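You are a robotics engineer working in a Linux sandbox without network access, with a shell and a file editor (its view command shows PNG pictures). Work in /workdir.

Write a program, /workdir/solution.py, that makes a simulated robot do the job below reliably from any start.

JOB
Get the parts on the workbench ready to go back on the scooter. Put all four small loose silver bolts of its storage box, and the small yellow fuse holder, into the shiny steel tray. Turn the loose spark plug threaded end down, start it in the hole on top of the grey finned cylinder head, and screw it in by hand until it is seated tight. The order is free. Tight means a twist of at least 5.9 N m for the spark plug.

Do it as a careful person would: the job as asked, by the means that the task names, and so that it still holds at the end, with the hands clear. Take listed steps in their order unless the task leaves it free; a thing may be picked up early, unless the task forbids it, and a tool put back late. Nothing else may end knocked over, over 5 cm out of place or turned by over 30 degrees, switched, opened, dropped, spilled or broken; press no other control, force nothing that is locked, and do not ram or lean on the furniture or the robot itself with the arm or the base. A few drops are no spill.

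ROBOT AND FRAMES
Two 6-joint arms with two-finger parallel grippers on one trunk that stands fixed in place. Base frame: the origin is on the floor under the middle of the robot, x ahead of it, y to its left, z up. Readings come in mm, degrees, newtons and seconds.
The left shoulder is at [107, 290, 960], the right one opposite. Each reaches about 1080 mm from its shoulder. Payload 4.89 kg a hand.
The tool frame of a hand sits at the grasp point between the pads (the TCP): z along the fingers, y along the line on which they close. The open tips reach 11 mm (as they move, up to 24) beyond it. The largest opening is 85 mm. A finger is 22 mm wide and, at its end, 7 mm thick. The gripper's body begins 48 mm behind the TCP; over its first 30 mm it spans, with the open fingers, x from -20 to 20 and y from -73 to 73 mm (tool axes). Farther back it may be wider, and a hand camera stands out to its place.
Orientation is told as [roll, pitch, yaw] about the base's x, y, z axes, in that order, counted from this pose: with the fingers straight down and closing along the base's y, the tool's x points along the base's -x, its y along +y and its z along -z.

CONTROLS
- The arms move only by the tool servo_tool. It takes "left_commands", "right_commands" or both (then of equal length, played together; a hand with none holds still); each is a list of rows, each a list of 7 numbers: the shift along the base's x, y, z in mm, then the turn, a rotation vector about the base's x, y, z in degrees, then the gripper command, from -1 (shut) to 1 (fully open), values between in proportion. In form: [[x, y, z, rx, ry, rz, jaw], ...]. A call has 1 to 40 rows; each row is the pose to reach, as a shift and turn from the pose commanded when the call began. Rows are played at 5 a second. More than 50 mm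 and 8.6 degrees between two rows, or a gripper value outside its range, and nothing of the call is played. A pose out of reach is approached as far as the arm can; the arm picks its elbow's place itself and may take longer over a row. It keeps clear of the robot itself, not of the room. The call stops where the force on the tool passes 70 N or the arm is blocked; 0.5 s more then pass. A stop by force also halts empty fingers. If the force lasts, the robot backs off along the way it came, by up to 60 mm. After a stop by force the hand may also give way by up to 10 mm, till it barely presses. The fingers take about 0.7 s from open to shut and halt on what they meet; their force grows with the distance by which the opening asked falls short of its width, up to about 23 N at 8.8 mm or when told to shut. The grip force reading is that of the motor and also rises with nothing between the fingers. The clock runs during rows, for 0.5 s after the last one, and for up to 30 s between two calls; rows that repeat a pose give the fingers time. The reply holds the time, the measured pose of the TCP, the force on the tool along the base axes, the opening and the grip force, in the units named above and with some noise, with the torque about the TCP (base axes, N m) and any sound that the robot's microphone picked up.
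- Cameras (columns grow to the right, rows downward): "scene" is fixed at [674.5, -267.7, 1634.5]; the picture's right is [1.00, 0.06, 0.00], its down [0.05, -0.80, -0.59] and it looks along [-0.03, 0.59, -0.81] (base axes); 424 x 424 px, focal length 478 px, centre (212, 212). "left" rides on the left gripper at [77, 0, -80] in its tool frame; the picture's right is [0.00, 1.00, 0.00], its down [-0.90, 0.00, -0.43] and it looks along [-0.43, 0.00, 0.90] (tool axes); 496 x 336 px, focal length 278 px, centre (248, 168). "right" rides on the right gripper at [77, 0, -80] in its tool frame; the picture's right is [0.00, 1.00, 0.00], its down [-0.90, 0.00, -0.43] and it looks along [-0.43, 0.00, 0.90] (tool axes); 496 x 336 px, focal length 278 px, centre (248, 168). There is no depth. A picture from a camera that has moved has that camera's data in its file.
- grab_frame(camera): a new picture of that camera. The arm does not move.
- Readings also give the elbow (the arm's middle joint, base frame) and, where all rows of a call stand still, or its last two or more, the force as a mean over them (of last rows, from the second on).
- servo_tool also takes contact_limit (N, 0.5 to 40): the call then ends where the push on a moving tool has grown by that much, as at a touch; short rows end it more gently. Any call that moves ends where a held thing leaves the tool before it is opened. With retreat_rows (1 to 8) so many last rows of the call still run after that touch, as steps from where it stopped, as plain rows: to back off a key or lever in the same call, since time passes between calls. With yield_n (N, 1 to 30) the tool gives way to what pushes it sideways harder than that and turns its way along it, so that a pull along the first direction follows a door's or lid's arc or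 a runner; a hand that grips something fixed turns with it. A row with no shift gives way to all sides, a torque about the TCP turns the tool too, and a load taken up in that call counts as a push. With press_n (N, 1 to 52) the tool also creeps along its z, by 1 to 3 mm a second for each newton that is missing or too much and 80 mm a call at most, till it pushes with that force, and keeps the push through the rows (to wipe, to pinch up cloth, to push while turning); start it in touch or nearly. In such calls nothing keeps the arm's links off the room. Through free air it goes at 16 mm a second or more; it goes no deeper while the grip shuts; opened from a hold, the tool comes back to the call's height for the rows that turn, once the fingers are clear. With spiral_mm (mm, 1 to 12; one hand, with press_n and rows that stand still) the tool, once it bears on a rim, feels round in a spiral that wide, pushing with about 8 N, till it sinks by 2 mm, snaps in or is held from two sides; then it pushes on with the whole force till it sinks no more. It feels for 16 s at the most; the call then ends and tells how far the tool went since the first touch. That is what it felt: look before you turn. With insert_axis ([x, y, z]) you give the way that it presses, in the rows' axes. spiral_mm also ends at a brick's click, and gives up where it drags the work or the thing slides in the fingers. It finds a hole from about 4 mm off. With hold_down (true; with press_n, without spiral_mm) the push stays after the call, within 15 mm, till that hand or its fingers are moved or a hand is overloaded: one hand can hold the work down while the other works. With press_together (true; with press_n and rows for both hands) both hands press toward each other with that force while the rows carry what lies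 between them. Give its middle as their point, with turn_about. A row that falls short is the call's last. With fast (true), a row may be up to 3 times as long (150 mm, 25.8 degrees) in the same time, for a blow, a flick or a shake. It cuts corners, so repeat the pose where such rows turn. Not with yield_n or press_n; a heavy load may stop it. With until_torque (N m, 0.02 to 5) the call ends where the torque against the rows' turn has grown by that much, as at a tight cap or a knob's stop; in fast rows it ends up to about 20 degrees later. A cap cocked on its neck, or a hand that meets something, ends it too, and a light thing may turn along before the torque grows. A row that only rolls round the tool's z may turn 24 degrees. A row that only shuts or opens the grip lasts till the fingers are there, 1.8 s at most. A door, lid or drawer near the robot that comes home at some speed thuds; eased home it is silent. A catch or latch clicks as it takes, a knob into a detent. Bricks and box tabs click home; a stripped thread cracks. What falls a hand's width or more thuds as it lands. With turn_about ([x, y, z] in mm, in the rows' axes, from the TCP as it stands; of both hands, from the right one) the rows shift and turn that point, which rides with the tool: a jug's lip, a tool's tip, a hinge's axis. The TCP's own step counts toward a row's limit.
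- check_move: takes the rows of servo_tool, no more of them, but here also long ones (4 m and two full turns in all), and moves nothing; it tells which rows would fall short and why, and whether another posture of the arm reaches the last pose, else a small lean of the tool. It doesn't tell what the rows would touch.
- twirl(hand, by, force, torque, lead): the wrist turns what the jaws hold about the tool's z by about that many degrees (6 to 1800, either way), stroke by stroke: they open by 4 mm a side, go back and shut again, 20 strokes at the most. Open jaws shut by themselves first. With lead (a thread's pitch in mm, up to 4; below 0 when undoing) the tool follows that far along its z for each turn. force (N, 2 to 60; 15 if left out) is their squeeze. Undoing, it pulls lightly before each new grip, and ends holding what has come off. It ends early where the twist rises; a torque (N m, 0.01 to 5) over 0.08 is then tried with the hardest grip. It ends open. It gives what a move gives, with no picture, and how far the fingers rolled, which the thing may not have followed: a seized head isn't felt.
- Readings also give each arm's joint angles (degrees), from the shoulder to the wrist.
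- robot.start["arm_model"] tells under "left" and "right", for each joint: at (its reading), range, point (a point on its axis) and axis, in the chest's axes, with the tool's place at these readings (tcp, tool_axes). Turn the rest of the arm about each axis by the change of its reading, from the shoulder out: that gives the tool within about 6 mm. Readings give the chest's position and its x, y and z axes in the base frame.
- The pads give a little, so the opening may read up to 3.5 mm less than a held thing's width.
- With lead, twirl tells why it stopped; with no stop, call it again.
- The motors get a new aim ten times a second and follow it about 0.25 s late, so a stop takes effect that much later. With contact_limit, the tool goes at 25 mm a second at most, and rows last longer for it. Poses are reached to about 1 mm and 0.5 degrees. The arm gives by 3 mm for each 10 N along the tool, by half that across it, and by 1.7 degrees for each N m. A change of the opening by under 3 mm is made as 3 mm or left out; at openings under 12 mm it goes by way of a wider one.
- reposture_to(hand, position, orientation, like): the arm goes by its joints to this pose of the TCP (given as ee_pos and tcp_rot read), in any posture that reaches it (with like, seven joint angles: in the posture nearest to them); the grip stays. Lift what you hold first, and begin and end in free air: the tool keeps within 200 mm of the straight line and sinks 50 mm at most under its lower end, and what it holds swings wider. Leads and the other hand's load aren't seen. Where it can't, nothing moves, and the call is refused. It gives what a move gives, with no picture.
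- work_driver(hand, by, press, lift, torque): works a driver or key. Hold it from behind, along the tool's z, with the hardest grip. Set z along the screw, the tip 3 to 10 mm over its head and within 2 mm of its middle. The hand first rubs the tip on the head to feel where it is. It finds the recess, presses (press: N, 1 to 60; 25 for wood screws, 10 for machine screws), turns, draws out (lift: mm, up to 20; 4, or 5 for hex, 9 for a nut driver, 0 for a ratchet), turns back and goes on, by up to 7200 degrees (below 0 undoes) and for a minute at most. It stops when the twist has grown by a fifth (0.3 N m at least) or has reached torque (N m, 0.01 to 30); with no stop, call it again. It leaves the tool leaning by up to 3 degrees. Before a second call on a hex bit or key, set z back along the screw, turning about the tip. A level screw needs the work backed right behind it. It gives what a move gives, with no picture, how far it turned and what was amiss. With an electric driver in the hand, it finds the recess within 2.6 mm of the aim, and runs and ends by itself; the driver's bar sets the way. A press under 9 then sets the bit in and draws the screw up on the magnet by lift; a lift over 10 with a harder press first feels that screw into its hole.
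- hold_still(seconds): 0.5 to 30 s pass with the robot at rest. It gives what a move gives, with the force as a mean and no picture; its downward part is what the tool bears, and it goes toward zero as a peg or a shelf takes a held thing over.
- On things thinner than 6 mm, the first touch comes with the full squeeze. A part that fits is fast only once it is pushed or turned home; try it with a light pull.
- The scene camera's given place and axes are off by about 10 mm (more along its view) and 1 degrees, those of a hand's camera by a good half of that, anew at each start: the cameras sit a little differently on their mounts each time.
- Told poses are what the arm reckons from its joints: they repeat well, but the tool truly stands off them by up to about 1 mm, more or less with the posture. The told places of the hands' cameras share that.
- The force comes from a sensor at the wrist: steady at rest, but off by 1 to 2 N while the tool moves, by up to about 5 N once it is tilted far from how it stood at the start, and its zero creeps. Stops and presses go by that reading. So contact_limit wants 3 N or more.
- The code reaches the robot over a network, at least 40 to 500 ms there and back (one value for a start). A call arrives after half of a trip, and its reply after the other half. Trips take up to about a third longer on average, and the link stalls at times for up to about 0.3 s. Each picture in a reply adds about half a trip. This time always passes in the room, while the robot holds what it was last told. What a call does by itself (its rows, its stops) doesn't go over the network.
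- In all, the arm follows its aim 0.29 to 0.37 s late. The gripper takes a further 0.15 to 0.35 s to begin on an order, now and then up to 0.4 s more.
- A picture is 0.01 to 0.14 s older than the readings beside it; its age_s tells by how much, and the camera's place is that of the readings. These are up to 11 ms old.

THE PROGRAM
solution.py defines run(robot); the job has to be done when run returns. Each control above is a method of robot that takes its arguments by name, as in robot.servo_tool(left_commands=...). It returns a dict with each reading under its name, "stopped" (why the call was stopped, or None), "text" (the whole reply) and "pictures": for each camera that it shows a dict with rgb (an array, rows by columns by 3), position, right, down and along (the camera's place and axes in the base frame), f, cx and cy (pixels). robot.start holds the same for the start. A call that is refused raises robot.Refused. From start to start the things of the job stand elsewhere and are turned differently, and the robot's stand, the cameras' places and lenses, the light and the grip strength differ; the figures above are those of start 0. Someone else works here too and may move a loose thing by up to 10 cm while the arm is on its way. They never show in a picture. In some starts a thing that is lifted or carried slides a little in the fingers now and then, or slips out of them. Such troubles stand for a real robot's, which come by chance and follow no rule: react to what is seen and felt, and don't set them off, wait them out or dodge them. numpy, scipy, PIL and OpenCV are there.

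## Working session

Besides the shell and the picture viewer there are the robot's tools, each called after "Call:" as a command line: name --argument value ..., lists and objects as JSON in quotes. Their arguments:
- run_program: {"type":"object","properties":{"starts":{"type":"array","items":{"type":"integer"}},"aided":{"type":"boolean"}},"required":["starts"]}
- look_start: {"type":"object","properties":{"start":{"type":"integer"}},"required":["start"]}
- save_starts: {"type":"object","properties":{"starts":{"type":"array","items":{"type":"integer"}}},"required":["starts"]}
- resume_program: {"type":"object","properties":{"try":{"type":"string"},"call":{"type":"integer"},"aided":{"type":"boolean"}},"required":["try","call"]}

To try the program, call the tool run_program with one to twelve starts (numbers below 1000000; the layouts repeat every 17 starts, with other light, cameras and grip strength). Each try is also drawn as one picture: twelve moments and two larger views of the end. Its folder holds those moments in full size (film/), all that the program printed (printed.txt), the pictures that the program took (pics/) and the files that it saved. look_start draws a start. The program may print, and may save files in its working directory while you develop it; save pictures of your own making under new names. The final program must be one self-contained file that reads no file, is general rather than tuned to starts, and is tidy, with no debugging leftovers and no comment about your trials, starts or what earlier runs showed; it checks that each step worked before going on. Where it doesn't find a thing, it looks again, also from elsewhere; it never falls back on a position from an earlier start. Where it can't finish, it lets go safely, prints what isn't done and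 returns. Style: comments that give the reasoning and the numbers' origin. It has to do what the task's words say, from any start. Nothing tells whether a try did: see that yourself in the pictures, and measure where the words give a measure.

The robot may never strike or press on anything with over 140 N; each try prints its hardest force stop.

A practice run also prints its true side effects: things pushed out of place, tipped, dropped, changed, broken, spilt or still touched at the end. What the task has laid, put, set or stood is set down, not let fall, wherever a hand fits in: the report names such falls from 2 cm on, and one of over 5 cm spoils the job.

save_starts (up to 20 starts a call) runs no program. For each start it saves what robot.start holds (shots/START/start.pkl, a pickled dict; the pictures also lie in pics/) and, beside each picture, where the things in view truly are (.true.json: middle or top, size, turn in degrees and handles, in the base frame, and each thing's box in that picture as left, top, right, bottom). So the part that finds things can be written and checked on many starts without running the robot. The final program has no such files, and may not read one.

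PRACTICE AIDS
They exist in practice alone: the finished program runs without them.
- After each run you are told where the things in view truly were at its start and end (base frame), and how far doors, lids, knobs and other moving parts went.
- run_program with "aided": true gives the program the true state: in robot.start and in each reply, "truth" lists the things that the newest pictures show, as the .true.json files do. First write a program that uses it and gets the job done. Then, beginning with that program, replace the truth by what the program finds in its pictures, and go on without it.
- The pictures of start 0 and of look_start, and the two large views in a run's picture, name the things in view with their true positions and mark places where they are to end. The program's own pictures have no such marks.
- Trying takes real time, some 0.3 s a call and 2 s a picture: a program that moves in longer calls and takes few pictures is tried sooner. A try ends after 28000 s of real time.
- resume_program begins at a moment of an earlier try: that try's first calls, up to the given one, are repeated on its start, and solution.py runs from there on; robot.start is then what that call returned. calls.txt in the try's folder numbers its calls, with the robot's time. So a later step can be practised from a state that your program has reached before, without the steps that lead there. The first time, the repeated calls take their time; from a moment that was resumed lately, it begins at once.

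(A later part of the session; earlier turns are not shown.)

```bash
cd /workdir && cat src/c_find.py src/d_room.py
```

```text
from b_views import *
from collections import namedtuple
from itertools import islice

Found = namedtuple("Found", "score point yaw")


class Chart:
    """A patch as the three nearest views of each spot show it. Their middle value drops glare and the arm's shadow."""

    def __init__(self, views, patch):
        self.patch = patch
        points = patch.points()
        layers = np.full((min(len(views), 3), *points.shape), np.nan, np.float32)
        distances = np.full(layers.shape[:3], np.inf, np.float32)
        for view in views:
            tones, shown = view.draw(patch, view.tones)
            distance = np.linalg.norm(points - view.pose()[0], axis=-1)
            nearer = np.nonzero(shown & (distance < distances.max(axis=0)))
            farthest = (distances[(slice(None), *nearer)].argmax(axis=0), *nearer)
            layers[farthest], distances[farthest] = tones[nearer], distance[nearer]
        layers.sort(axis=0)
        count = np.isfinite(layers).sum(axis=0, keepdims=True)
        middle = lambda n: np.take_along_axis(layers, np.maximum(n, 0) // 2, axis=0)[0]
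        self.tones = np.nan_to_num((middle(count - 1) + middle(count)) / 2)
        self.seen = count[0, ..., 0] > 0
        self.light, self.warmth, self.green = np.moveaxis(self.tones, -1, 0)
        # Bare metal is 0.15 to 0.3 less warm than the wood, a stain less than 0.1.
        self.grey = np.clip((-self.warmth - 0.04) / 0.14, 0, 1)
        # Yellow plastic is 0.15 to 0.5 greener than the wood, tan plastic 0.1; the dark is too noisy to tell.
        self.tint = np.clip((self.green - 0.02) / 0.07, 0, 1) * np.clip(self.light + 1.5, 0, 1)
        self.dull = 0.7 * self.grey - self.light               # steel is darker than the wood or, if it mirrors a lamp, grey
        self.rough = np.abs(self.light - blur(self.light, 3 / patch.scale))


def box(u0, u1, v0, v1=None):
    """The region from u0 to u1 along a thing's axis and, on both sides of it, out to v0 or from v0 to v1."""
    v0, v1 = (0, v0) if v1 is None else (v0, v1)
    return lambda u, v: (u >= u0) & (u <= u1) & (np.abs(v) >= v0) & (np.abs(v) <= v1)


def ring(r0, r1):
    return lambda u, v: (np.hypot(u, v) >= r0) & (np.hypot(u, v) <= r1)


def both(*regions):
    return lambda u, v: np.any([region(u, v) for region in regions], axis=0)


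def left(region):
    return lambda u, v: region(u, v) & (v > 0)


def right(region):
    return lambda u, v: region(u, v) & (v < 0)


def rim(d0, d1):
    """The band from d0 to d1 outside the tray's rim, a rectangle of 160 by 110 mm with corners of radius 20."""
    def region(u, v):
        u, v = np.abs(u) - 60, np.abs(v) - 35
        d = np.hypot(np.maximum(u, 0), np.maximum(v, 0)) + np.minimum(np.maximum(u, v), 0) - 20
        return (d >= d0) & (d <= d1)
    return region


def facing(region, du, dv, aspect=1.0):
    return lambda u, v: region(u, v) & (u * du + v * dv > aspect ** (abs(du) - abs(dv)) * np.abs(u * dv + v * du))


def inside(found, region, points):
    """Whether points lie in a region that is given in the axes of a found thing."""
    offsets, yaw = np.asarray(points)[..., :2] - found.point[:2], found.yaw or 0
    return region(offsets @ heading(yaw)[:2], offsets @ heading(yaw + 90)[:2])


SIDES = (1, 0), (-1, 0), (0, 1), (0, -1)


# A shape: its height above what it lies on, its radius, the turn after which it looks the same, and its marks.
# A mark says that a map is higher in one region than in another, typically by so much. All sizes are in mm.
Shape = namedtuple("Shape", "height radius period marks")

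# u runs toward the thread: white ceramic 10 wide, copper collar, brown hexagon, dark thread that ends black.
# Wood has to lie on both sides of the thread, or the dark beyond the bench's edge would pass for it.
CERAMIC, HEXAGON, THREAD = box(-25, -3, 4.5), box(2, 14, 6), box(20, 33, 4.5)
PLUG = Shape(9, 40, 360, [("light", CERAMIC, half(box(-25, -3, 6, 10)), 0.6) for half in (left, right)]
             + [("light", half(box(20, 33, 6.5, 11)), THREAD, 0.7) for half in (left, right)]
             + [("warmth", half(box(20, 36, 6.5, 14)), CERAMIC, 0.2) for half in (left, right)]
             + [("light", CERAMIC, HEXAGON, 0.7), ("light", HEXAGON, THREAD, 0.6), ("light", box(34, 39, 5), THREAD, 0.7),
                ("warmth", box(-2, 14, 6), CERAMIC, 0.2)])
# u = 0 is the middle of the plastic body, 36 long and 18 wide; u runs from its yellow end to the metal tab.
YELLOW, TAN = box(-18, 2, 9), box(6, 18, 8)
FUSE = Shape(10, 30, 360, [("tint", YELLOW, half(box(-18, 2, 11, 16)), 1.0) for half in (left, right)]
             + [("tint", TAN, half(box(6, 18, 10, 15)), 1.0) for half in (left, right)]
             + [("tint", YELLOW, box(-25, -20, 9), 1.0), ("tint", box(12, 18, 8), box(20, 25, 8), 1.0),
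                ("green", YELLOW, TAN, 0.08), ("light", box(-18, 18, 8), box(-18, 18, 11, 16), 0.15)])
TRAY = Shape(25, 105, 180, [("grey", facing(rim(-12, -1), *side, 1.45), facing(rim(2, 10), *side, 1.45), 0.8) for side in SIDES]
             + [("grey", rim(-60, -12), rim(2, 10), 0.7), ("light", rim(2, 10), rim(-12, -3), 0.6)])
# u = 0 is the middle, 72.5 from the T bar (180 by 10) and 77.5 from the mouth of the socket (72 by 22).
T_BAR, BESIDE_BAR = box(-77, -68, 12, 88), both(box(-88, -80, 12, 88), box(-65, -57, 12, 88))
SPANNER = Shape(11, 130, 360, [("grey", half(T_BAR), half(BESIDE_BAR), 0.7) for half in (left, right)]
                + [("grey", box(-62, 2, 5), box(-62, 2, 8, 16), 0.7), ("grey", box(8, 77, 9), box(8, 77, 13, 21), 0.7),
                   ("grey", box(58, 77, 8), box(80, 100, 8), 0.7)])
# The hole, 10.5 across, is black in a boss of 26; grey fins stand round that.
HOLE = Shape(98, 46, 1, [("light", facing(ring(6, 12), *side), ring(0, 5), 0.8) for side in SIDES]
             + [("grey", facing(ring(6, 40), *side), None, 1.0) for side in SIDES] + [("rough", ring(20, 44), None, 0.2)])
# The head's board is as brown as the bench; its four bolts, 120 by 160 apart, tell how it lies. u runs along the ports.
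BOARD = Shape(20, 112, 180, [("dull", lambda u, v: ring(0, 5)(abs(u) - 60, abs(v) - 80),
                              lambda u, v: ring(7, 11)(abs(u) - 60, abs(v) - 80), 0.9)])
HOLE_EDGE = Shape(98, 8, 1, [("light", facing(ring(5.3, 7), *side), facing(ring(3.5, 5.2), *side), 1.2) for side in SIDES])


def scores(chart, shape, yaw):
    """How well the shape fits at each pixel: the geometric mean of its marks, so 1 is typical and a missing mark gives 0."""
    n = int(shape.radius / chart.patch.scale) + 1
    fine = (np.arange(3 * (2 * n + 1)) - 3 * n - 1) * chart.patch.scale / 3
    (c, s, _), x, y = heading(yaw), fine[None, :], fine[:, None]
    u, v = c * x + s * y, c * y - s * x

    def mean(region):
        if region is None:
            return 0
        cover = cv2.resize(region(u, v).astype(np.float32), (2 * n + 1,) * 2, interpolation=cv2.INTER_AREA)
        return cover / cover.sum()

    product = chart.seen * 1.0
    for name, high, low, typical in shape.marks:
        step = cv2.filter2D(getattr(chart, name), -1, mean(high) - mean(low), borderType=cv2.BORDER_CONSTANT)
        # No mark counts for much more than is typical, or a glare could make up for a weak one.
        product = product * np.tanh(np.maximum(step, 0) / typical * 0.7) / np.tanh(0.7)
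    return product ** (1 / len(shape.marks))


def best_fits(chart, shape, yaws, allowed=1.0):
    """The places at which the shape fits, the best first and each a radius away from those before it."""
    best, turned, points = -1.0, 0.0, chart.patch.points()
    for yaw in yaws:
        fit = scores(chart, shape, yaw) * allowed
        best, turned = np.maximum(fit, best), np.where(fit > best, yaw, turned)
    while True:
        peak = np.unravel_index(best.argmax(), best.shape)
        yield Found(float(best[peak]), points[peak], float(turned[peak]))
        best[np.linalg.norm(points - points[peak], axis=-1) < shape.radius] = 0


def find(views, shape, middle, half, likely=lambda points: True):
    """Searches the views for a shape that lies on the level of middle and within half of it, first coarsely, then finely."""
    scale, step = (3.0, 4.0) if shape.radius > 60 else (1.5, 10.0)
    level = middle[2] + shape.height
    patch = Patch(at(middle, level), np.add(half, shape.radius), scale)
    allowed = (np.abs(patch.points() - middle)[..., :2] <= half).all(axis=-1) & likely(patch.points())
    rough, fine = list(islice(best_fits(Chart(views, patch), shape, np.arange(0, shape.period, step), allowed), 4)), []
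    for found in rough:
        if found.score >= 0.75 * rough[0].score:                # a coarse step may cost a quarter of the score
            patch = Patch(found.point, shape.radius + 4 * scale, scale / 3)
            allowed = np.linalg.norm(patch.points() - found.point, axis=-1) < 3 * scale
            yaws = found.yaw + np.arange(-7, 8) * step / 10 if shape.period > 1 else [0]
            fine.append(next(best_fits(Chart(views, patch), shape, yaws, allowed)))
    return max(fine, key=lambda found: found.score)


def grey_spots(chart, inset):
    """Spots of a bolt's size, 14 across and 22 long, with wood all round as far as the bench goes; yaw is None if round."""
    scale, places = chart.patch.scale, chart.patch.points()
    insets, margin = inset(places), int(10 / scale)
    disc = lambda mm: cv2.getStructuringElement(cv2.MORPH_ELLIPSE, (int(mm / scale) | 1,) * 2)
    warmth = blur(np.minimum(chart.warmth, 0.05), 1.0 / scale)
    # The colour of the dark under the bench's edge is noise.
    deficit = cv2.morphologyEx(warmth, cv2.MORPH_BLACKHAT, disc(25)) * (chart.seen & ((insets > -5) | (chart.light > -0.8)))
    blobs, spots = [], []
    for least in 0.09, 0.16:                                    # the second parts a bolt from a shadow beside it
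        # The flange's underside mirrors the wood and parts head and shank; closing by 5 mm joins them.
        labels, _ = ndimage.label(cv2.morphologyEx((deficit > least).astype(np.uint8), cv2.MORPH_CLOSE, disc(5)))
        for label, spans in enumerate(ndimage.find_objects(labels), 1):
            near = tuple(slice(max(span.start - margin, 0), span.stop + margin) for span in spans)
            blobs.append((near, labels[near] == label))
    for near, blob in blobs:
        if not 60 < blob.sum() * scale ** 2 < 450:
            continue
        axes = np.linalg.eigh(np.cov(places[near][blob, :2].T))[1]
        spread = places[near][blob, :2] @ axes
        width, length = np.ptp(spread, axis=0) + scale
        gap = ndimage.distance_transform_edt(~blob) * scale
        around = (gap > 1.5) & (gap < 5) & (insets[near] > 0)
        if not (7 < width < 22 and length < 31 and around.sum() * scale ** 2 > 60 and chart.seen[near][gap < 3].all()):
            continue
        level = np.median(warmth[near][around])
        depth = level - np.percentile(warmth[near][blob], 15)
        score = min(depth / 0.18, 1) * np.mean(warmth[near][around] > level - depth / 2) ** 4
        middle = at(axes @ (spread.max(axis=0) + spread.min(axis=0)) / 2, chart.patch.middle[2])
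        on_wood = level > -0.14 and np.median(chart.light[near][around]) > -1
        if on_wood and score > 0.45 and all(np.linalg.norm(spot.point - middle) > 12 for spot in spots):
            spots.append(Found(float(score), middle, bearing(axes[:, 1]) if length > 1.35 * width else None))
    return spots


def find_bolts(views, level, inset):
    """Grey spots, each rated by the better half of the views that show its place: a part of a tall thing wanders."""
    sightings = [(view, grey_spots(Chart([view], Patch(view.lift(view.K[:2, 2], level), 420, 1.2)), inset)) for view in views]
    spots = [(np.linalg.norm(spot.point - view.pose()[0]), spot) for view, found in sightings for spot in found]
    bolts = []
    for _, spot in sorted(spots, key=lambda s: s[0]):
        near = lambda others, mm: [other.score for other in others if np.linalg.norm(other.point - spot.point) < mm]
        if not near(bolts, 13):
            votes = sorted(max(near(found, 9), default=0) for view, found in sightings
                           if view.draw(Patch(spot.point, 12, 12), view.tones)[1].any())
            # One view alone is less sure than several.
            bolts.append(spot._replace(score=sum(votes[len(votes) // 2:]) / ((len(votes) + 1) // 2 + 0.2)))
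    return bolts


def sight_hole(views, guess):
    """The hole's middle: where the rays through the middle of its edge meet. Also how far they miss that point."""
    starts, rays = [], []
    for view in views:
        found = next(best_fits(Chart([view], Patch(guess, 16, 0.16)), HOLE_EDGE, [0]))
        if found.score > 0.4:
            starts.append(view.pose()[0])
            rays.append(unit(found.point - starts[-1]))
    if len(rays) < 2:
        raise Trouble("the hole's edge is not to be seen")
    across = np.array([np.eye(3) - np.outer(ray, ray) for ray in rays])
    point = np.linalg.solve(across.sum(axis=0), np.einsum("nij,nj->i", across, starts))
    return point, np.linalg.norm(np.einsum("nij,nj->ni", across, point - starts), axis=1).max()
from c_find import *


def block(x, y, z, step):
    """Points that fill a box, at most step apart."""
    spans = [np.linspace(low, high, int(np.ceil((high - low) / step)) + 1) for low, high in (x, y, z)]
    return np.stack(np.meshgrid(*spans), axis=-1).reshape(-1, 3)


def tip_length(opening):
    """How far the finger tips reach beyond the TCP: they swing forward on an arc as they shut."""
    return np.interp(opening, [0, 30, 60, 85], [24.5, 23.5, 19, 11])


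def hand_points(opening):
    """Points on the gripper, its camera and the wrist, in tool axes."""
    tip, gap = tip_length(opening), opening / 2
    # Each slice of a finger: how far behind the tip, half its width, its outer side.
    slices = (0, 11, gap + 7), (10, 11, gap + 9), (22, 11, gap + 16), (36, 14, gap + 25), (55, 20, 50 + gap / 2), (85, 20, 73)
    finger = np.vstack([block((-half, half), (gap, outer), (tip - back,) * 2, 8 + back / 4) for back, half, outer in slices])
    camera = block((52, 102), (-27, 27), (-105, -55), 26)
    wrist = [radius * heading(angle) + z * UP
             for z, radius in ((-90, 42), (-150, 45), (-210, 60), (-280, 75)) for angle in range(0, 360, 30)]
    return np.vstack([finger, finger * [1, -1, 1], camera, wrist])


# What the known things take up: regions in the axes of their shapes, each with its height. The first holds all the others.
BODIES = {"head": [(box(-90, 90, 97), 0), (box(-76, 76, 96), 24), (box(-90, 90, 36), 80), (box(-56, 56, 56), 100)],
          "tray": [(rim(-60, 8), 0), (rim(-12, -5), 12), (rim(-5, 0), 26)],
          "spanner": [(both(box(-86, 86, 19), box(-86, -59, 98)), 0), (both(box(-78, 78, 11), box(-78, -67, 90)), 24)],
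          "plug": [(box(-39, 39, 15), 0), (box(-33, 33, 9), 18)],
          "fuse": [(box(-24, 52, 15), 0), (box(-18, 46, 9), 14)],
          "bolt": [(ring(0, 17), 0), (ring(0, 10), 22)],
          "standing plug": [(ring(0, 12), 165)],
          "seated plug": [(ring(0, 12), 147)],
          "standing spanner": [(ring(0, 92), 256)]}


class Room:
    """How high things stand on the bench. A place is empty wherever a camera sees bare wood behind it."""

    LEVELS = np.array([1, 8, 16, 24, 32, 44, 58, 72, 86, 100, 125, 150, 190, 260])

    def __init__(self, views, bench, marks):
        self.patch, self.bench = Patch([630, 0, bench], (480, 840), 3), bench
        self.xy = self.patch.points()[..., :2]
        standing = self.outline(Chart(views, self.patch), marks)
        self.insets, self.carved = self.distances(standing), np.zeros(standing.shape)
        # A ray that passes the bench's edge tells nothing, unless it meets a floor that looks like the wood.
        ends = (view.lift(np.dstack(np.indices(view.clear.shape)[::-1]), bench) for view in views)
        woods = [np.float32(np.dstack([wooden(view.tones), self.inset(end) > 0])) for view, end in zip(views, ends)]
        for level, above in zip(self.LEVELS, np.r_[self.LEVELS[1:], 260]):
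            drawn = [view.draw(self.layer(level), wood, farthest=700) for view, wood in zip(views, woods)]
            shown = sum(ok * (wood.max(axis=-1) > 0.5) for wood, ok in drawn)
            bare = sum(ok * (wood[..., 0] > 0.5) for wood, ok in drawn)
            # Metal may mirror the wood in one view, so a third of them, or three, have to agree.
            standing = standing & (bare < np.clip(shown / 3, 1, 3))
            if level == self.LEVELS[0]:
                standing = ndimage.binary_opening(standing & (shown > 0), np.ones((2, 2)))
            self.carved[standing] = above
        self.carved = ndimage.grey_closing(self.carved, 5)      # brown labels and the like carve narrow holes
        self.bulky = ndimage.binary_opening(self.carved > 44, iterations=4)      # wider than a bolt
        self.carved[self.flat(views) & (self.carved > 32)] = 32
        self.things, self.ways = [], None

    def layer(self, level):
        return Patch(at(self.patch.middle, self.bench + level), self.patch.half * self.patch.scale, self.patch.scale)

    def flat(self, views):
        """Where the views show one pattern on a level under 30 mm. A wide, low thing hides much wood and so seems tall."""
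        patterns, agreement = [blur(view.tones[..., 0], 1) - blur(view.tones[..., 0], 4) for view in views], 0
        for level in 14, 20, 26:
            drawn, shown = map(np.array, zip(*[view.draw(self.layer(level), pattern) for view, pattern in zip(views, patterns)]))
            others = shown.sum(axis=0) - 1
            total, power = (drawn * shown).sum(axis=0), (drawn ** 2 * shown).sum(axis=0)
            # The outline is left out, and plain surfaces count for little: the foot of a tall thing would agree too.
            weight = ndimage.binary_erosion(self.carved > level, iterations=4) & (others > 1)
            agreement = np.maximum(agreement, blur((total ** 2 - power) * weight, 7) / (blur(power * others * weight, 7) + 0.004))
        return agreement > 0.36

    def outline(self, chart, marks):
        """The bench top: the hull of the well lit wood that has marks at its level. The floor may be as brown."""
        labels, _ = ndimage.label(ndimage.binary_opening(chart.seen & wooden(chart.tones) & (chart.light > -0.4), iterations=2))
        counts = np.bincount(labels[self.cells(marks)])
        wood = np.isin(labels, np.flatnonzero(counts > len(marks) / 20)) & (labels > 0)
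        hull = cv2.convexHull(np.argwhere(wood)[:, ::-1].astype(np.int32))
        return ndimage.binary_erosion(cv2.fillConvexPoly(np.zeros(wood.shape, np.uint8), hull, 1), iterations=2)

    def cells(self, points):
        pixels = np.clip(np.round(self.patch.pixel(points)).astype(int), 0, np.subtract(self.patch.size, 1))
        return pixels[..., 1], pixels[..., 0]

    def distances(self, region):
        """How far each cell lies within the region; below 0 outside it."""
        within = lambda cells: np.minimum(cv2.distanceTransform(cells.astype(np.uint8), cv2.DIST_L2, 5), 40)
        return (within(region) - within(~region) - 0.5) * self.patch.scale

    def inset(self, points):
        """How far points lie within the bench's edge."""
        return self.insets[self.cells(points)]

    def on_top(self, points):
        return self.inset(points) > -15                         # a thing may jut out over the edge

    def put(self, kind, found):
        """Enters a known thing; its true outline replaces the carved one."""
        own = inside(found, BODIES[kind][0][0], self.xy) & (~self.bulky | (kind in ("head", "tray")))
        self.carved[own], self.bulky[own] = 0, False
        self.things.append((kind, found))
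        self.ways = None

    def take(self, found):
        self.things = [thing for thing in self.things if thing[1] is not found]
        self.ways = None

    def all(self, kind):
        return [found for name, found in self.things if name == kind]

    def vacant(self, points):
        """Where a small part may lie: on the bench, and neither within a known thing nor within a bulky one."""
        taken = [inside(found, BODIES[kind][0][0], points) for kind, found in self.things if kind != "bolt"]
        return self.on_top(points) & ~self.bulky[self.cells(points)] & ~np.any(taken, axis=0)

    def height(self):
        known = [inside(found, region, self.xy) * height for kind, found in self.things for region, height in BODIES[kind]]
        return np.max([self.carved, *known], axis=0)

    def clearance(self, points):
        """The least sideways room between the points and what stands higher than they are; below 0 inside a thing."""
        if self.ways is None:
            height = self.height()
            self.ways = np.array([self.distances(height <= level) for level in self.LEVELS])
        levels = np.maximum(np.searchsorted(self.LEVELS, points[..., 2] - self.bench, side="right") - 1, 0)
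        return float(self.ways[(levels, *self.cells(points))].min())
```

```bash
cd /workdir && cat src/e_work.py
```

```text
from d_room import *
from itertools import product

CAMERA, SIGHT = np.array([77.0, 0.0, -80.0]), unit([-0.43, 0.0, 0.90])      # a hand camera's place and axis in tool axes
SHAPES = {"tray": TRAY, "spanner": SPANNER, "fuse": FUSE, "plug": PLUG}
# The least score at which a shape counts as seen. A long T-wrench looks much like the spanner.
SURE = {"head": 0.7, "tray": 0.7, "spanner": 0.9, "fuse": 0.7, "plug": 0.9}

# One way to do something: what speaks against it (in mm of room), the arm, the fingers' opening and the tool's poses.
Option = namedtuple("Option", "cost arm opening poses")


class Workplace:
    """The two arms, of which one works while the other is parked, and what is known of the bench."""

    # The left camera's stations for a survey: x, y, the tool's yaw, and the angle by which the view slants forward.
    # They show each spot in reach three times or so; the turned ones show how high things are and the camera's errors.
    STATIONS = ((420, 430, 0, 8), (210, 200, 0, 25), (420, 130, 0, 8), (540, 130, 0, 25), (620, 260, -75, 25), (690, 150, 0, 28),
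                (730, 430, 0, 28), (560, 430, 0, 25), (660, 400, 70, 25), (780, 330, 150, 5), (620, 60, 90, 20))

    def __init__(self, robot):
        self.robot = robot
        self.arms = [Arm(robot, "left"), Arm(robot, "right")]
        self.cameras = {arm: Camera() for arm in self.arms}
        self.chest = robot.start["chest position"][2]
        self.arm = self.room = self.first_room = self.bench = self.marks = None
        self.origin = None              # the pose at which the load was taken up
        self.fixed = {}                 # the head and what stands on it, by kind
        self.sought = dict(SHAPES)      # the loose things, but for those that are where they are to end
        self.missed = {}                # by kind, where a close look has just found nothing
        self.bumps = []                 # where the fingers have met something on their way to a grip
        self.surveys = 0

    def see(self):
        arm = self.arm
        arm.rest()                                              # a picture is older than the readings beside it
        picture = self.robot.grab_frame(camera=arm.side)["pictures"][arm.side]
        return View(picture, self.cameras[arm], arm.width)

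    def park(self, arm):
        """Beside the robot, over shoulder height and out of the other arm's way."""
        self.arm, pose = arm, ([350, np.copysign(480, arm.chain.base[1]), self.chest + 190], TOOL_DOWN)
        arm.go(*pose) if self.room is None else self.travel(*pose)
        self.arm = None

    def use(self, arm):
        if self.arm not in (None, arm):
            self.park(self.arm)
        self.arm = arm

    def nearest(self, *points):
        """The arms, first the one that has less far to reach."""
        return sorted(self.arms, key=lambda arm: max(np.linalg.norm((p - arm.chain.base)[:2]) for p in points))

    def near(self, points):
        """Whether an arm can take a thing there, with its fingers leaning out."""
        return np.min([np.linalg.norm((points - arm.chain.base)[..., :2], axis=-1) for arm in self.arms], axis=0) < 1030

    def sweep(self):
        """Pictures of all that the arms reach, from 240 mm over the shoulders; each new sweep takes them from elsewhere."""
        views, shift = [], min(self.surveys, 1) * 50 * heading(140 * self.surveys)
        for arm in sorted(self.arms, key=lambda arm: arm is not self.arm):
            self.use(arm)
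            self.park(arm)
            self.use(arm)
            arm.opening, sign = 85, np.sign(arm.chain.base[1])
            for x, y, yaw, slant in self.STATIONS:
                R = attitude(sign * yaw, (slant - 25.5) * heading(sign * yaw))
                p = [x, sign * y, self.chest + 240] + shift - R @ CAMERA
                if arm.reaches((p, R)):
                    arm.go(p, R, within=np.inf)                 # any place near the station will do
                    views.append(self.see())
        self.surveys += 1
        return views

    def survey(self):
        """Looks over the whole bench and enters in a new room what it finds."""
        if self.room is None:
            for arm in self.arms:
                self.park(arm)
        views = self.sweep()
        if self.bench is None:
            for camera in self.cameras.values():
                camera.learn_wood([view for view in views if view.camera is camera])
            self.bench, self.marks = calibrate(views, rough_level(views, self.chest - np.arange(60, 340, 10)))
        room = self.room = Room(views, self.bench, self.marks)
        self.first_room = self.first_room or room
        corners = room.xy[(room.insets > 0) & (np.linalg.norm(room.xy, axis=-1) < 1150)]
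        middle, half = at((corners.min(axis=0) + corners.max(axis=0)) / 2, self.bench), np.ptp(corners, axis=0) / 2 + 15
        if "head" not in self.fixed:                            # it is bolted down, and the plug will hide its hole
            hole = find(views, HOLE, middle, half, room.on_top)
            if hole.score > SURE["head"]:
                self.fixed["head"] = hole._replace(yaw=find(views, BOARD, at(hole.point, self.bench), 6).yaw)
        for kind, found in self.fixed.items():
            room.put(kind, found)
        small = lambda points: room.vacant(points) & self.near(points)
        for kind, shape in self.sought.items():
            # Other things may chance to look like this one, so the place of such a miss is left out once.
            missed, fits = self.missed.pop(kind, np.zeros(3)), room.on_top if shape.radius > 60 else small
            found = find(views, shape, middle, half,
                         lambda points: fits(points) & (np.linalg.norm(points - missed, axis=-1) > 20))
            if found.score > SURE[kind]:
                room.put(kind, found)
        for bolt in find_bolts(views, self.bench + 9, room.inset):
            # The farther from the tray, the more likely a grey spot is the tip of some tool.
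            score = bolt.score - sum(np.linalg.norm(bolt.point - tray.point) for tray in room.all("tray")) / 2500
            # Behind the head the hand does not go for one: the map may miss the clear jug that stands there.
            behind = any(np.hypot(*bolt.point[:2]) > np.hypot(*head.point[:2]) + 60 for head in room.all("head"))
            if score > 0.6 and small(bolt.point) and not behind:
                room.put("bolt", bolt._replace(score=score))

    def known(self, kind):
        """The surest thing of this kind in the room."""
        if not self.room.all(kind):
            raise Trouble(f"no {kind} is to be seen")
        return max(self.room.all(kind), key=lambda found: found.score)

    def fix(self, kind, point):
        """Notes a thing that stands on the head, or with None that it is gone."""
        self.room.take(self.fixed.pop(kind, None))
        if point is not None:
            self.fixed[kind] = Found(1, point, 0)
            self.room.put(kind, self.fixed[kind])

    def choose(self, options, enough=10, least=-6):
        """The best option within reach; its arm is then in use. Room counts up to enough; the map is good to about 6 mm."""
        rated = []
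        for option in options:
            hand = hand_points(option.opening)
            room = min(self.room.clearance(p + hand @ R.T) for p, R in option.poses)
            if room >= least:
                rated.append((option.cost - min(room, enough), option))
        for _, option in sorted(rated, key=lambda r: r[0]):
            if option.arm.reaches(*option.poses):
                self.use(option.arm)
                if not option.arm.hindered(*option.poses):
                    return option
        return None

    def travel(self, p, R):
        """Up, across and down, as low as is clear: what slips out then does not fall far."""
        arm, goal = self.arm, (np.asarray(p, float), R)
        points = np.vstack([hand_points(arm.opening), hand_points(arm.width)] + ([] if arm.load is None else [arm.load]))
        overs, beside = ((25, 5), 12) if arm.load is None else ((6,), 8)
        q = arm.chain.route(arm.q, (arm.p, arm.R), goal, step=100)[1]
        ends = [] if q is None else [(pose, arm.chain.ceiling(qk, *pose)) for qk, pose in ((arm.q, (arm.p, arm.R)), (q, goal))]
        best, most = None, -6
        for over, z in product(overs if ends else (), np.arange(min(arm.p[2], p[2]), self.bench + 420, 10)):
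            # Where the arm is too stretched or folded to rise any farther, it eases by as much as it has yet to rise.
            (up, out), (down, back) = [[(at(pk, np.clip(z, pk[2], top)) + rise * (UP + arm.chain.easing(pk)), Rk)
                                        for rise in (0, max(z - top, 0))] for (pk, Rk), top in ends]
            corners = [up, out, back, down, goal]
            if not arm.reaches(*corners):                       # if that is no help, it rises on its way across
                corners = [up, down, goal]
            poses = arm.path(corners, step=15)
            if poses:
                swept = np.array([pk + points @ Rk.T for leg in poses[1:-1] for pk, Rk in leg]) - over * UP
                room = self.room.clearance(swept) if swept[..., 2].min() > self.bench + 8 else -np.inf
                if room > most:
                    best, most = corners, room
                if room > beside:
                    break
        if best is None:
            raise Trouble(f"the {arm.side} arm has no clear way to {np.round(p)}")
        for pose in best:
            # The map may miss a thin or clear thing, so an empty hand comes down slowly and stops at a touch.
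            if pose is goal and arm.load is None and arm.p[2] > p[2] + 10 and arm.feel(*goal, step=45, limit=10):
                raise Trouble(f"the {arm.side} hand came down on something at {np.round(arm.p)}")
            if np.linalg.norm(pose[0] - arm.p) > 1 or np.linalg.norm(rotvec(pose[1] @ arm.R.T)) > 0.5:
                arm.go(*pose)

    def look(self, point, distance, yaw):
        """A picture with the point in its middle, taken with the fingers open and about at this yaw."""
        arm, outward = self.arm, unit(at(point - self.arm.chain.base, 0))
        options = []
        for farther, lean, off in product((0, 50, 100), (0, 20, 35, -20), (0, 30, -30, 70, -70, 120, -120, 180)):
            R = attitude(yaw + off, lean * outward)
            p = point - R @ ((distance + farther) * SIGHT + CAMERA)
            options.append(Option(farther / 20 + abs(lean) / 10 + abs(off) / 30, arm, 85, [(p - 25 * UP, R), (p, R)]))
        option = self.choose(options, enough=15, least=12)
        if option is None:
            raise Trouble(f"the {arm.side} arm finds no place to look at {np.round(point)}")
        self.travel(*option.poses[-1])
        if arm.width < 80:
            arm.grip(85)
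        return self.see()

    def examine(self, kind, guess):
        """Finds a thing from close by, also if someone has moved it by up to 10 cm, and enters it anew."""
        arm, room = self.arm, self.room
        near, last = 200 if kind in ("bolt", "fuse", "plug") else 300, guess
        outward = bearing(guess.point - arm.chain.base)
        yaw = outward if guess.yaw is None else outward + wrap(guess.yaw - outward, 180)
        room.take(guess)
        for distance, off in (near, 0), (near + 120, 0), (near, 90), (near, -90), (near, 0):
            room.put(kind, last)
            try:
                view = self.look(last.point, distance, yaw + off)
            finally:
                room.take(last)
            if kind == "bolt":
                spots = grey_spots(Chart([view], Patch(last.point, 135, 0.6)), room.inset)
                # One that lies where another is known to lie is that other one.
                bolts = [spot for spot in spots if room.vacant(spot.point)
                         and all(np.linalg.norm(spot.point - other.point) > 8 for other in room.all(kind))]
                found = min(bolts, key=lambda b: np.linalg.norm(b.point - last.point), default=None)
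            else:
                found = find([view], SHAPES[kind], last.point - SHAPES[kind].height * UP, 115)
                found = found if found.score > SURE[kind] else None
            if found and distance == near and np.linalg.norm(found.point - last.point) < 25:
                room.put(kind, found)
                return found
            last = found or last
        self.missed[kind] = guess.point
        raise Trouble(f"the {kind} is not to be seen near {np.round(guess.point)}")

    def pick(self, option, widths, load, deeper=0):
        """Closes the fingers at the option's pose; load is the points of the thing, in the base frame.

        The lower finger of a rolled hand rises as it closes, so the hand may then go deeper by so many mm.
        """
        self.use(option.arm)
        arm, (p, R) = option.arm, option.poses[0]
        arm.opening = option.opening
        self.travel(p + 28 * UP, R)
        arm.go(p + 28 * UP, R, within=0.6)
        if arm.feel(p, R, step=4) and (short := arm.p[2] - p[2]) > 3:
            self.bumps.append(p)
            arm.go(p + 40 * UP, R)
            raise Trouble(f"the fingers met something {short:.0f} mm over {np.round(p)}")
        if deeper:
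            arm.grip(widths[1])
            arm.feel(p + deeper * R[:, 2], R, step=1)
        width = arm.grip(0)
        if not widths[0] < width < widths[1]:
            arm.grip(option.opening)
            arm.go(p + 40 * UP, R)
            raise Trouble(f"the fingers closed to {width:.0f} mm at {np.round(p)}")
        arm.load, self.origin = (load - arm.p) @ arm.R, (arm.p, arm.R)
        # Something may overhang the thing, as the head's ports do: then it is first drawn out sideways.
        points = arm.p + 3 * UP + np.vstack([hand_points(width), arm.load]) @ arm.R.T
        shifts = [np.zeros(3)] + [18 * heading(angle) for angle in range(0, 360, 30)]
        shift = max(shifts, key=lambda shift: min(self.room.clearance(points + shift), 5))
        if shift.any():
            arm.go(arm.p + 3 * UP, R)
            arm.go(arm.p + shift, R)

    def set_down(self, p, R, early=6):
        self.travel(p + 22 * UP, R)
        return self.lower(p, R, early)

    def lower(self, p, R, early):
        """Lowers the load till it touches, at p or up to early mm higher, and lets go; tells whether it did."""
        arm = self.arm
        touched = arm.feel(p + 8 * UP, R, step=4) or arm.feel(p - 6 * UP, R)
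        if not touched or arm.p[2] > p[2] + early:
            arm.go(p + 30 * UP, R)
            return False
        arm.go(arm.p + 1.5 * UP, R)                             # takes the push off, or the thing springs out
        arm.load = None
        arm.grip(arm.width + 13)
        arm.go(arm.p + 45 * UP, R)
        return True

    def let_go(self):
        """After a trouble: what the hand still holds goes back to where it lay, or else down onto what is there."""
        arm = self.arm
        if arm is None or arm.opening:
            return
        if arm.load is None:
            arm.grip(arm.width + 13)                            # shut on the screwed-in plug, or on nothing after a slip
            return
        p, R = self.origin
        try:
            if self.set_down(p, R, early=22):
                return
        except Trouble as trouble:
            print(f"While laying down: {trouble}")
        if arm.load is not None:
            arm.load = None
            arm.play([[0, 0, z, 0, 0, 0] for z in np.linspace(0, p[2] - 10 - arm.p[2], 40)], contact_limit=4)
            arm.grip(arm.width + 13)
            arm.play([[0, 0, 45, 0, 0, 0]])


def persist(work, step, *arguments, tries=5):
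    """Does a step. After a trouble the hand lets go, the bench is looked over anew and the step is begun again."""
    for attempt in range(1, tries + 1):
        try:
            if attempt > 1:
                work.survey()
            return step(work, *arguments)
        except Trouble as trouble:
            print(f"Trouble: {trouble}")
            work.let_go()
            if attempt == tries:
                raise
```

```bash
cd /workdir && cat src/f_parts.py src/g_plug.py
```

```text
from e_work import *

# Places in the tray's axes, far enough apart and from its walls for the open fingers. The first is for the fuse holder.
SLOTS = {"fuse": [(21, 18), (21, 0)], "bolt": [(-42, 18), (-42, -18), (42, -18), (0, -18), (-21, 0), (21, -8)]}
TRAY_FLOOR = 4


def from_above(point, R, floor):
    """The tool's place that has the shut finger tips over the point, with their lowest corner 2 mm over the floor."""
    return at(point, floor + 2 + 11 * abs(R[2, 0]) + 12 * abs(R[2, 1])) - tip_length(12) * R[:, 2]


def grips(arm, part, floor, openings, skews):
    """Ways to take a lying part from above: across it, or askew, leaning or less open where a neighbour is in the way."""
    outward = bearing(part.point - arm.chain.base)
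    axis = outward if part.yaw is None else part.yaw
    for opening, skew, back, lean in product(openings, skews, (0, 180), (0, 15, -15, 30, -30)):
        yaw = axis + skew + back
        R = attitude(yaw, lean * heading(yaw))
        cost = (openings[0] - opening) / 3 + abs(lean) / 6 + abs(wrap(yaw - outward)) / 200
        yield Option(cost + (0 if part.yaw is None else abs(skew) / 8), arm, opening, [(from_above(part.point, R, floor), R)])


def choose_grip(work, part, options):
    """The best grip on a part. Each time that the fingers have met something there, they want 8 mm more room."""
    return work.choose(options, least=-6 + 8 * sum(np.linalg.norm(bump - part.point) < 50 for bump in work.bumps))


def draw_out(work, kind, part, spot):
    """Presses the shut fingers on a spot of a part that lies too near something, and draws it into the open."""
    arm, room, (region, height) = work.arm, work.room, BODIES[kind][-1]
    outline = room.patch.points()[inside(part, region, room.xy)]
    way = max(map(heading, range(0, 360, 30)),
              key=lambda way: min(room.clearance(outline + 25 * way), room.inset(outline + 25 * way).min()))
    options = []
    for yaw, lean, off in product(range(0, 360, 15), (0, 20), (0, 4)):
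        R = attitude(yaw, -lean * way)
        p = from_above(spot + off * way, R, work.bench + height - 4)
        options.append(Option(lean / 6 + off / 2, arm, 0, [(p, R), (p + 30 * way, R)]))
    option = work.choose(options, least=-3)
    if option is None:
        raise Trouble(f"the fingers have no room at the {kind}")
    arm.opening, (p, R) = 0, option.poses[0]
    work.travel(p + 20 * UP, R)
    if arm.feel(p - 10 * UP, R):
        # The rubber pads hold better than the wood does.
        arm.play([np.r_[3 * k * way, 0, 0, 0] for k in range(1, 11)], press_n=5)
    arm.go(arm.p + 40 * UP, R)
    arm.grip(85)
    work.bumps, part = [], part._replace(point=part.point + 20 * way)
    room.put(kind, part)
    return part


def stow(work, kind, guess, slots, layout):
    """Takes one small part and sets it down in the first of the slots that is free; layout tells the tray's ends apart."""
    room, tray = work.room, work.known("tray")
    along = layout + wrap(tray.yaw - layout, 180)
    arm, part = work.arm, work.examine(kind, guess)
    room.take(part)
    if kind == "fuse":
        # It is held by its yellow half, 20 mm from its middle; the pads turn it square to them.
        spot, ahead = part._replace(point=part.point - 6 * heading(part.yaw)), 20
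        option = choose_grip(work, part, grips(arm, spot, work.bench, (38, 30), (0, 8, -8)))
        outline = block((-12, 52), (-9, 9), (0, 12), 10)
    else:
        spot, ahead = part, 0
        option = choose_grip(work, part, grips(arm, spot, work.bench, (36, 27), range(-75, 91, 15)))
        outline = block((-9, 9), (-9, 9), (0, 21), 10)
    if option is None:
        draw_out(work, kind, part, part.point)
        raise Trouble("it had to be drawn into the open")
    axis = bearing(option.poses[0][1][:, 1]) + 90
    axis += 180 * (abs(wrap(axis - (part.yaw or 0))) > 90)
    try:
        work.pick(option, (4, 25), at(spot.point, work.bench) + outline @ turn(axis * UP).T)
    except Trouble:
        room.put(kind, part._replace(score=0.9 * guess.score))  # so the others come first
        raise
    # The part keeps its level: the tool only turns about the upright, to lay it along or across the tray.
    offset, R = work.origin[0] - at(spot.point, work.bench) - ahead * heading(axis), work.origin[1]
    # If a part that has slipped blocks all free slots, this one may lie on top of it.
    for early, (u, v) in product((6, 18), slots):
        options = []
        for yaw in (0, 180) if kind == "fuse" else (0, 90, 180, 270):
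            spin = wrap(along + yaw - axis)
            place = at(tray.point + u * heading(along) + v * heading(along + 90), work.bench + TRAY_FLOOR)
            pose = place + turn(spin * UP) @ offset, turn(spin * UP) @ R
            options.append(Option(abs(spin) / 100, arm, arm.width + 13, [pose]))
        option = work.choose(options)
        if option and work.set_down(*option.poses[0], early):
            slots.remove((u, v))
            break
    else:
        raise Trouble(f"the {kind} finds no place in the tray")
    # The tray is loose too: see that it is still under the place.
    tips = option.poses[0][0] + 24 * option.poses[0][1][:, 2]
    if not inside(work.examine("tray", tray), rim(-60, -8), tips):
        raise Trouble(f"the {kind} was set down beside the tray")


def stow_all(work, kind, wanted, layout):
    """Puts so many parts of one kind into the tray; returns how many are left."""
    slots, slipped_in, troubles, vain, tray_seen = list(SLOTS[kind]), 0, 0, 0, False
    while wanted and troubles < 10 and vain < 3:
        try:
            if not (work.room.all(kind) and work.room.all("tray")):
                # What slipped out over the tray, and is not on the bench when that is looked over again, lies in the tray.
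                if vain and wanted <= slipped_in and work.room.all("tray"):
                    return 0
                work.survey()
                vain += 1
                continue
            tray, part = work.known("tray"), work.known(kind)
            # There are only so many, so the least sure of the others are something else.
            for other in sorted(work.room.all(kind), key=lambda other: -other.score)[wanted + max(vain - 1, 0):]:
                work.room.take(other)
            work.use(work.nearest(part.point, tray.point)[0])
            if not tray_seen:
                work.examine("tray", tray)
            stow(work, kind, part, slots, layout)
            wanted, vain, tray_seen = wanted - 1, 0, True
        except Trouble as trouble:
            print(f"With the {kind}: {trouble}")
            troubles, tray_seen = troubles + 1, False
            work.let_go()
            if isinstance(trouble, Lost):
                slipped_in += inside(work.known("tray"), rim(-60, 15), work.arm.p)
                vain = 0
                for other in work.room.all(kind):               # it may have hit them, so all are looked for anew
                    work.room.take(other)
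    return wanted


def tidy_up(work):
    """Fills the tray, the fuse holder first, as its metal tab would pass for a bolt. Returns what is not done."""
    layout = persist(work, lambda work: work.known("tray").yaw)
    left = {"fuse holder": stow_all(work, "fuse", 1, layout)}
    if not left["fuse holder"]:
        del work.sought["fuse"]
    left["bolts"] = stow_all(work, "bolt", 4, layout)
    return [f"{name} not in the tray: {count}" for name, count in left.items() if count]
from f_parts import *
from functools import partial

# The plug, measured from its threaded end: thread to 19 mm, hexagon to 30.5, ceramic to 58, terminal to 66.
PLUG_LENGTH, THREAD_LENGTH, PITCH = 66, 19, 1.0
PLUG_OUTLINE = block((-33, 33), (-8, 8), (0, 16), 9)
# The thread takes from 1.5 mm off, so spots 2 mm apart leave no gap. The first axis is the one that is less well known.
SPOTS = [(0, 0), (2, 0), (-2, 0), (1, 1.8), (-1, -1.8), (-1, 1.8), (1, -1.8), (4, 0), (-4, 0)]


# How a rod sits in the fingers: its axes (the first runs toward its foot) and its foot, both in tool axes.
Hold = namedtuple("Hold", "axes foot")
SLIDE = 18                              # room that is left for the upright plug to slide down in the fingers


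def as_held(work, axes, foot):
    """The hold on a rod that lay so when it was gripped. The pads have centred it."""
    p, R = work.origin
    return Hold(R.T @ axes, (foot - p) @ R * [1, 0, 1])


def upright(hold, point, yaw):
    """The pose that stands the rod with its foot on the point, the fingers leaning toward yaw."""
    R = turn((yaw + 180) * UP) @ turn([0, 90, 0]) @ hold.axes.T
    return point - R @ hold.foot, R


def yaw_of(hold, R):
    """The yaw of an upright pose."""
    return bearing((R @ hold.axes)[:, 1]) + 90


def rearing(work, hold, lying, yaw):
    """Poses that raise the held plug from a lying pose onto its foot and turn it to about this yaw, each as low as is clear.

    The bench lets the fingers take the lying plug only some 6 mm deep. Upright, it can slide in them without coming out.
    """
    arm, (p, R), axis, options = work.arm, lying, hold.axes[:, 0], []
    hand, pitch = hand_points(arm.width), unit(np.cross(UP, R @ axis)) * np.degrees(np.arccos(-R[2] @ axis))
    for off, rows in product((0, 40, -40, 80, -80), (12, 6, 0)):
        # Twelve rows would raise it without any turn about the upright; after so many of them the hand goes the straight way.
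        tilts = [(p + 5 * k * UP, turn(pitch * k / 12) @ R) for k in range(1, rows + 1)]
        legs = arm.path([lying, *tilts, (p + 80 * UP, upright(hold, p, yaw + off)[1])])
        poses, z, cost = [], p[2], abs(off)
        for k, (_, Rk) in enumerate(tilts + legs[-1] if legs else ()):
            erect = max(-Rk[2] @ axis, 0)
            points = np.vstack([hand, arm.load, arm.load + SLIDE * erect ** 2 * axis]) @ Rk.T
            z = max(z, work.bench + 4 - points[:, 2].min())
            while work.room.clearance(at(p, z - 3) + points) < min(2 * k - 4, 4) and z < work.bench + 400:
                z += 5
            poses.append((at(p, z), Rk))
            cost += 3 + (z - p[2]) * (1 - erect ** 2) / 2       # how long it takes, and how far the plug may fall while aslant
        # The hand rises ahead of a turn that needs much more height.
        poses = [(at(p, max(q[2], later[2] - 15)), Rk) for (q, Rk), (later, _) in zip(poses, poses[1:] + poses[-1:])]
        if poses:
            options.append(Option(cost, arm, arm.width, [lying] + poses))
    option = work.choose(options, enough=0)
    return option.poses if option else [lying]


def stand_up(work, hold, pose):
    """Carries the plug that has just been taken, upright, to the pose."""
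    arm = work.arm
    *via, last = rearing(work, hold, (arm.p, arm.R), yaw_of(hold, pose[1]))
    arm.go(*last, via=via)
    arm.load = np.vstack([arm.load, arm.load + SLIDE * hold.axes[:, 0]])
    work.travel(*pose)


def locate_hole(work):
    """Views from three sides cancel what is left of the camera's errors."""
    guess = work.known("head").point
    work.use(work.nearest(guess)[0])
    outward = bearing(guess - work.arm.chain.base)
    hole, miss = sight_hole([work.look(guess, 180, outward + off) for off in (120, 0, -120)], guess)
    if miss > 3 or abs(hole[2] - guess[2]) > 8:
        raise Trouble("the views of the hole do not agree")
    return at(hole, guess[2])


def slanted_grips(work, plug, hole):
    """The ceramic between fingers that lean 45 degrees toward the thread: a quarter turn of the wrist then stands the plug up."""
    along = heading(plug.yaw)
    R = attitude(plug.yaw + 180, 45 * along)
    # The axis is 8 mm high; 3 mm more keep the lower corner of the fingers off the bench.
    p = at(plug.point, work.bench + 11) - 11 * along - 20 * R[:, 2]
    for arm in work.arms:
        outward = bearing(hole - arm.chain.base)
        poses = [(p, R), (p + 120 * UP, R), (hole + 80 * UP, attitude(outward, 45 * heading(outward)))]
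        yield Option(np.linalg.norm(hole - arm.chain.base) / 100, arm, 30, poses)


def lay_plug_out(work, plug, hole):
    """Takes the plug from above and lays it on a free stretch of the bench, where the slanted grip works."""
    room, arm = work.room, work.nearest(plug.point, hole)[0]
    # The ceramic is 10 mm wide and the hexagon 18, so the fingers need less room at the first.
    ceramic, hexagon = (plug._replace(point=plug.point + u * heading(plug.yaw)) for u in (-14, 8))
    options = [*grips(arm, ceramic, work.bench, (26, 17), (0,)), *grips(arm, hexagon, work.bench, (36, 26), (0,))]
    grip = choose_grip(work, plug, options)
    if grip is None:
        return draw_out(work, "plug", plug, hexagon.point)
    (p, R), options = grip.poses[0], []
    for place, off in product(room.patch.points()[::10, ::10][room.insets[::10, ::10] > 60], (-40, 40)):
        yaw = bearing(place - arm.chain.base) + off
        spin = turn((yaw - plug.yaw) * UP)
        slanted = next(o for o in slanted_grips(work, Found(1, place, yaw), hole) if o.arm is arm)
        poses = [(place + spin @ (p - at(plug.point, work.bench)), spin @ R)] + slanted.poses[:2]
        options.append(Option(np.linalg.norm(place - plug.point) / 10, arm, 36, poses))
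    # The plug's ends stand out 30 mm beyond the fingers.
    place = work.choose(options, enough=45, least=35)
    if place is None:
        raise Trouble("the bench has no free place for the plug")
    work.pick(grip, (8, 21), at(plug.point, work.bench) + PLUG_OUTLINE @ turn(plug.yaw * UP).T)
    q, S = place.poses[0]
    if not work.set_down(q, S, early=18):                       # it touches early if it has slid or tilted in the fingers
        raise Trouble("the plug does not come to lie")
    spin = S @ R.T
    laid = Found(1, q + spin @ (plug.point - p), plug.yaw + bearing(spin[:, 0]))
    room.put("plug", laid)
    return laid


def start_thread(work, hole, hold):
    """Sets the held plug on the hole and turns it, spot after spot, till a light pull finds it fast."""
    arm = work.arm
    outward, twist = bearing(hole - arm.chain.base), 40
    stand, foot = partial(upright, hold), hold.foot
    clear = SLIDE + 7
    poses = lambda yaw: [stand(hole + clear * UP, yaw + twist / 2), stand(hole, yaw + twist / 2), stand(hole, yaw - twist / 2)]
    option = work.choose(Option(abs(off) / 15, arm, 30, poses(outward + off)) for off in range(-90, 91, 15))
    if option is None:
        raise Trouble("the hand has no room at the hole")
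    yaw = yaw_of(hold, option.poses[0][1])
    stand_up(work, hold, option.poses[0])
    for along, across in SPOTS:
        spot = hole + along * heading(yaw) + across * heading(yaw + 90)
        arm.go(*stand(spot + clear * UP, yaw), within=0.4)
        arm.rest()
        free = arm.force[2]
        if not arm.feel(*stand(spot - 6 * UP, yaw), step=1.5):
            break
        clear = (arm.p + arm.R @ foot - hole)[2] + 8            # the touch tells how far the plug has slid
        arm.play([[0, 0, -2.5, 0, 0, 0]] * 3)
        arm.play([[0, 0, 0, 0, 0, -min(angle, twist)] for angle in range(5, twist + 11, 5)], turn_about=(arm.R @ foot).tolist())
        low = (arm.p + arm.R @ foot)[2]
        # The arm gives way, so it is raised bit by bit, till either the plug comes up or it pulls back.
        for _ in range(6):
            arm.play([[0, 0, 3, 0, 0, 0]] * 3)
            if arm.force[2] < free - 4.5:
                return True
            if (arm.p + arm.R @ foot)[2] > low + 3:
                break
    arm.go(*option.poses[0])
    return False


def start_plug(work):
    """Takes the plug from the bench, starts it in its hole and lets go. Returns the hole's place."""
    plug, hole = work.known("plug"), locate_hole(work)
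    for _ in range(5):
        plug = work.examine("plug", plug)
        work.room.take(plug)
        option = work.choose(slanted_grips(work, plug, hole), least=2)
        if option:
            break
        plug = lay_plug_out(work, plug, hole)
    else:
        raise Trouble("the plug lies where it cannot be taken")
    arm, axes = option.arm, turn(plug.yaw * UP)
    work.pick(option, (8, 13), at(plug.point, work.bench) + PLUG_OUTLINE @ axes.T)
    if not start_thread(work, hole, as_held(work, axes, at(plug.point, work.bench + 8) + 33 * axes[:, 0])):
        raise Trouble("the plug's thread does not take")
    arm.load = None
    arm.play([[0, 0, -3, 0, 0, 0]])                             # takes the pull off
    arm.grip(32)
    del work.sought["plug"]
    work.fix("standing plug", hole)
    arm.go(arm.p - 45 * arm.R[:, 2], arm.R)
    return hole


def plug_top(arm, centre, R):
    """The height of the plug's terminal, felt with the shut fingers."""
    above = centre + (PLUG_LENGTH + tip_length(0) + 8) * UP
    arm.go(above, R)
    arm.grip(0)
    if not arm.feel(above - (THREAD_LENGTH + 14) * UP, R):
        raise Trouble("the plug does not stand in its hole")
    top = arm.p[2] - tip_length(0)
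    arm.go(above, R)
    arm.grip(28)
    return top


def roll(arm, angle, **options):
    """Turns the upright tool about its axis, in the longest rows that are allowed for that."""
    n = int(np.ceil(abs(angle) / 23.5))
    return arm.play([[0, 0, 0, 0, 0, angle * k / n] for k in range(1, n + 1)], **options)


def find_corners(arm):
    """Turns the shut fingers on, over the seated hexagon, whose corners force them 2 mm apart every 60 degrees.

    Returns the direction of two of these corners, or None if the plug turns along.
    """
    yaws, widths = [], []
    for _ in range(12):
        roll(arm, -5)
        yaws.append(np.radians(yaw_and_lean(arm.R)[0]))
        widths.append(arm.width)
    waves = np.column_stack([np.cos(6 * np.array(yaws)), np.sin(6 * np.array(yaws)), np.ones(len(yaws))])
    fit = np.linalg.lstsq(waves, widths, rcond=None)[0]
    if np.hypot(*fit[:2]) < 0.7 or np.std(waves @ fit - widths) > 0.35:
        return None
    return bearing(fit) / 6 + 90                                # the fingers close across the tool's yaw


def run_down(work, hole):
    """Screws the started plug in with the fingers till it sits. Returns its axis and the direction of two of its corners."""
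    arm, centre, stroke = work.nearest(hole)[0], hole.copy(), 300
    work.use(arm)
    outward = bearing(hole - arm.chain.base)
    work.travel(hole + 115 * UP, attitude(outward))
    # The wrist's last joint goes 175 degrees to either side, so the strokes are laid evenly about its middle.
    first = outward - arm.q[5] * np.sign(arm.chain.forward(arm.q)[3][5, 2]) + stroke / 2
    R = attitude(first)
    for _ in range(4):
        depth = hole[2] + PLUG_LENGTH - plug_top(arm, centre, R)
        for _ in range(12):
            # The tips are 3.5 mm over the hexagon's lower edge: that keeps them off the boss when the plug is down.
            arm.go(at(centre, hole[2] - min(depth, THREAD_LENGTH) + 22.5 + tip_length(16)), R, within=1.5)
            if not 14 < arm.grip(0) < 20:
                raise Trouble(f"the fingers closed to {arm.width:.0f} mm on the plug's hexagon")
            # The plug has pushed the hand onto its axis, in the direction in which the fingers close.
            centre += arm.R[:, 1] * ((arm.p - centre) @ arm.R[:, 1]) * [1, 1, 0]
            # The free thread takes 0.08 N m; the weakest grip slips over the corners at about 0.25.
            seated = roll(arm, -stroke, until_torque=0.17)
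            centre += arm.R[:, 1] * ((arm.p - centre) @ arm.R[:, 1]) * [1, 1, 0]
            turned = (first - yaw_and_lean(arm.R)[0] + 20) % 360 - 20
            depth += PITCH * turned / 360
            arm.grip(28)
            roll(arm, turned)
            if seated:
                arm.grip(0)
                corners = find_corners(arm)
                arm.grip(28)
                if corners is not None:
                    depth = hole[2] + PLUG_LENGTH - plug_top(arm, centre, R)
                    if depth < THREAD_LENGTH - 4:
                        raise Trouble(f"the plug binds {depth:.0f} mm down its thread of {THREAD_LENGTH}")
                    work.fix("standing plug", None)
                    work.fix("seated plug", centre)
                    return centre, corners
    raise Trouble("the plug turns but does not come to its seat")
```

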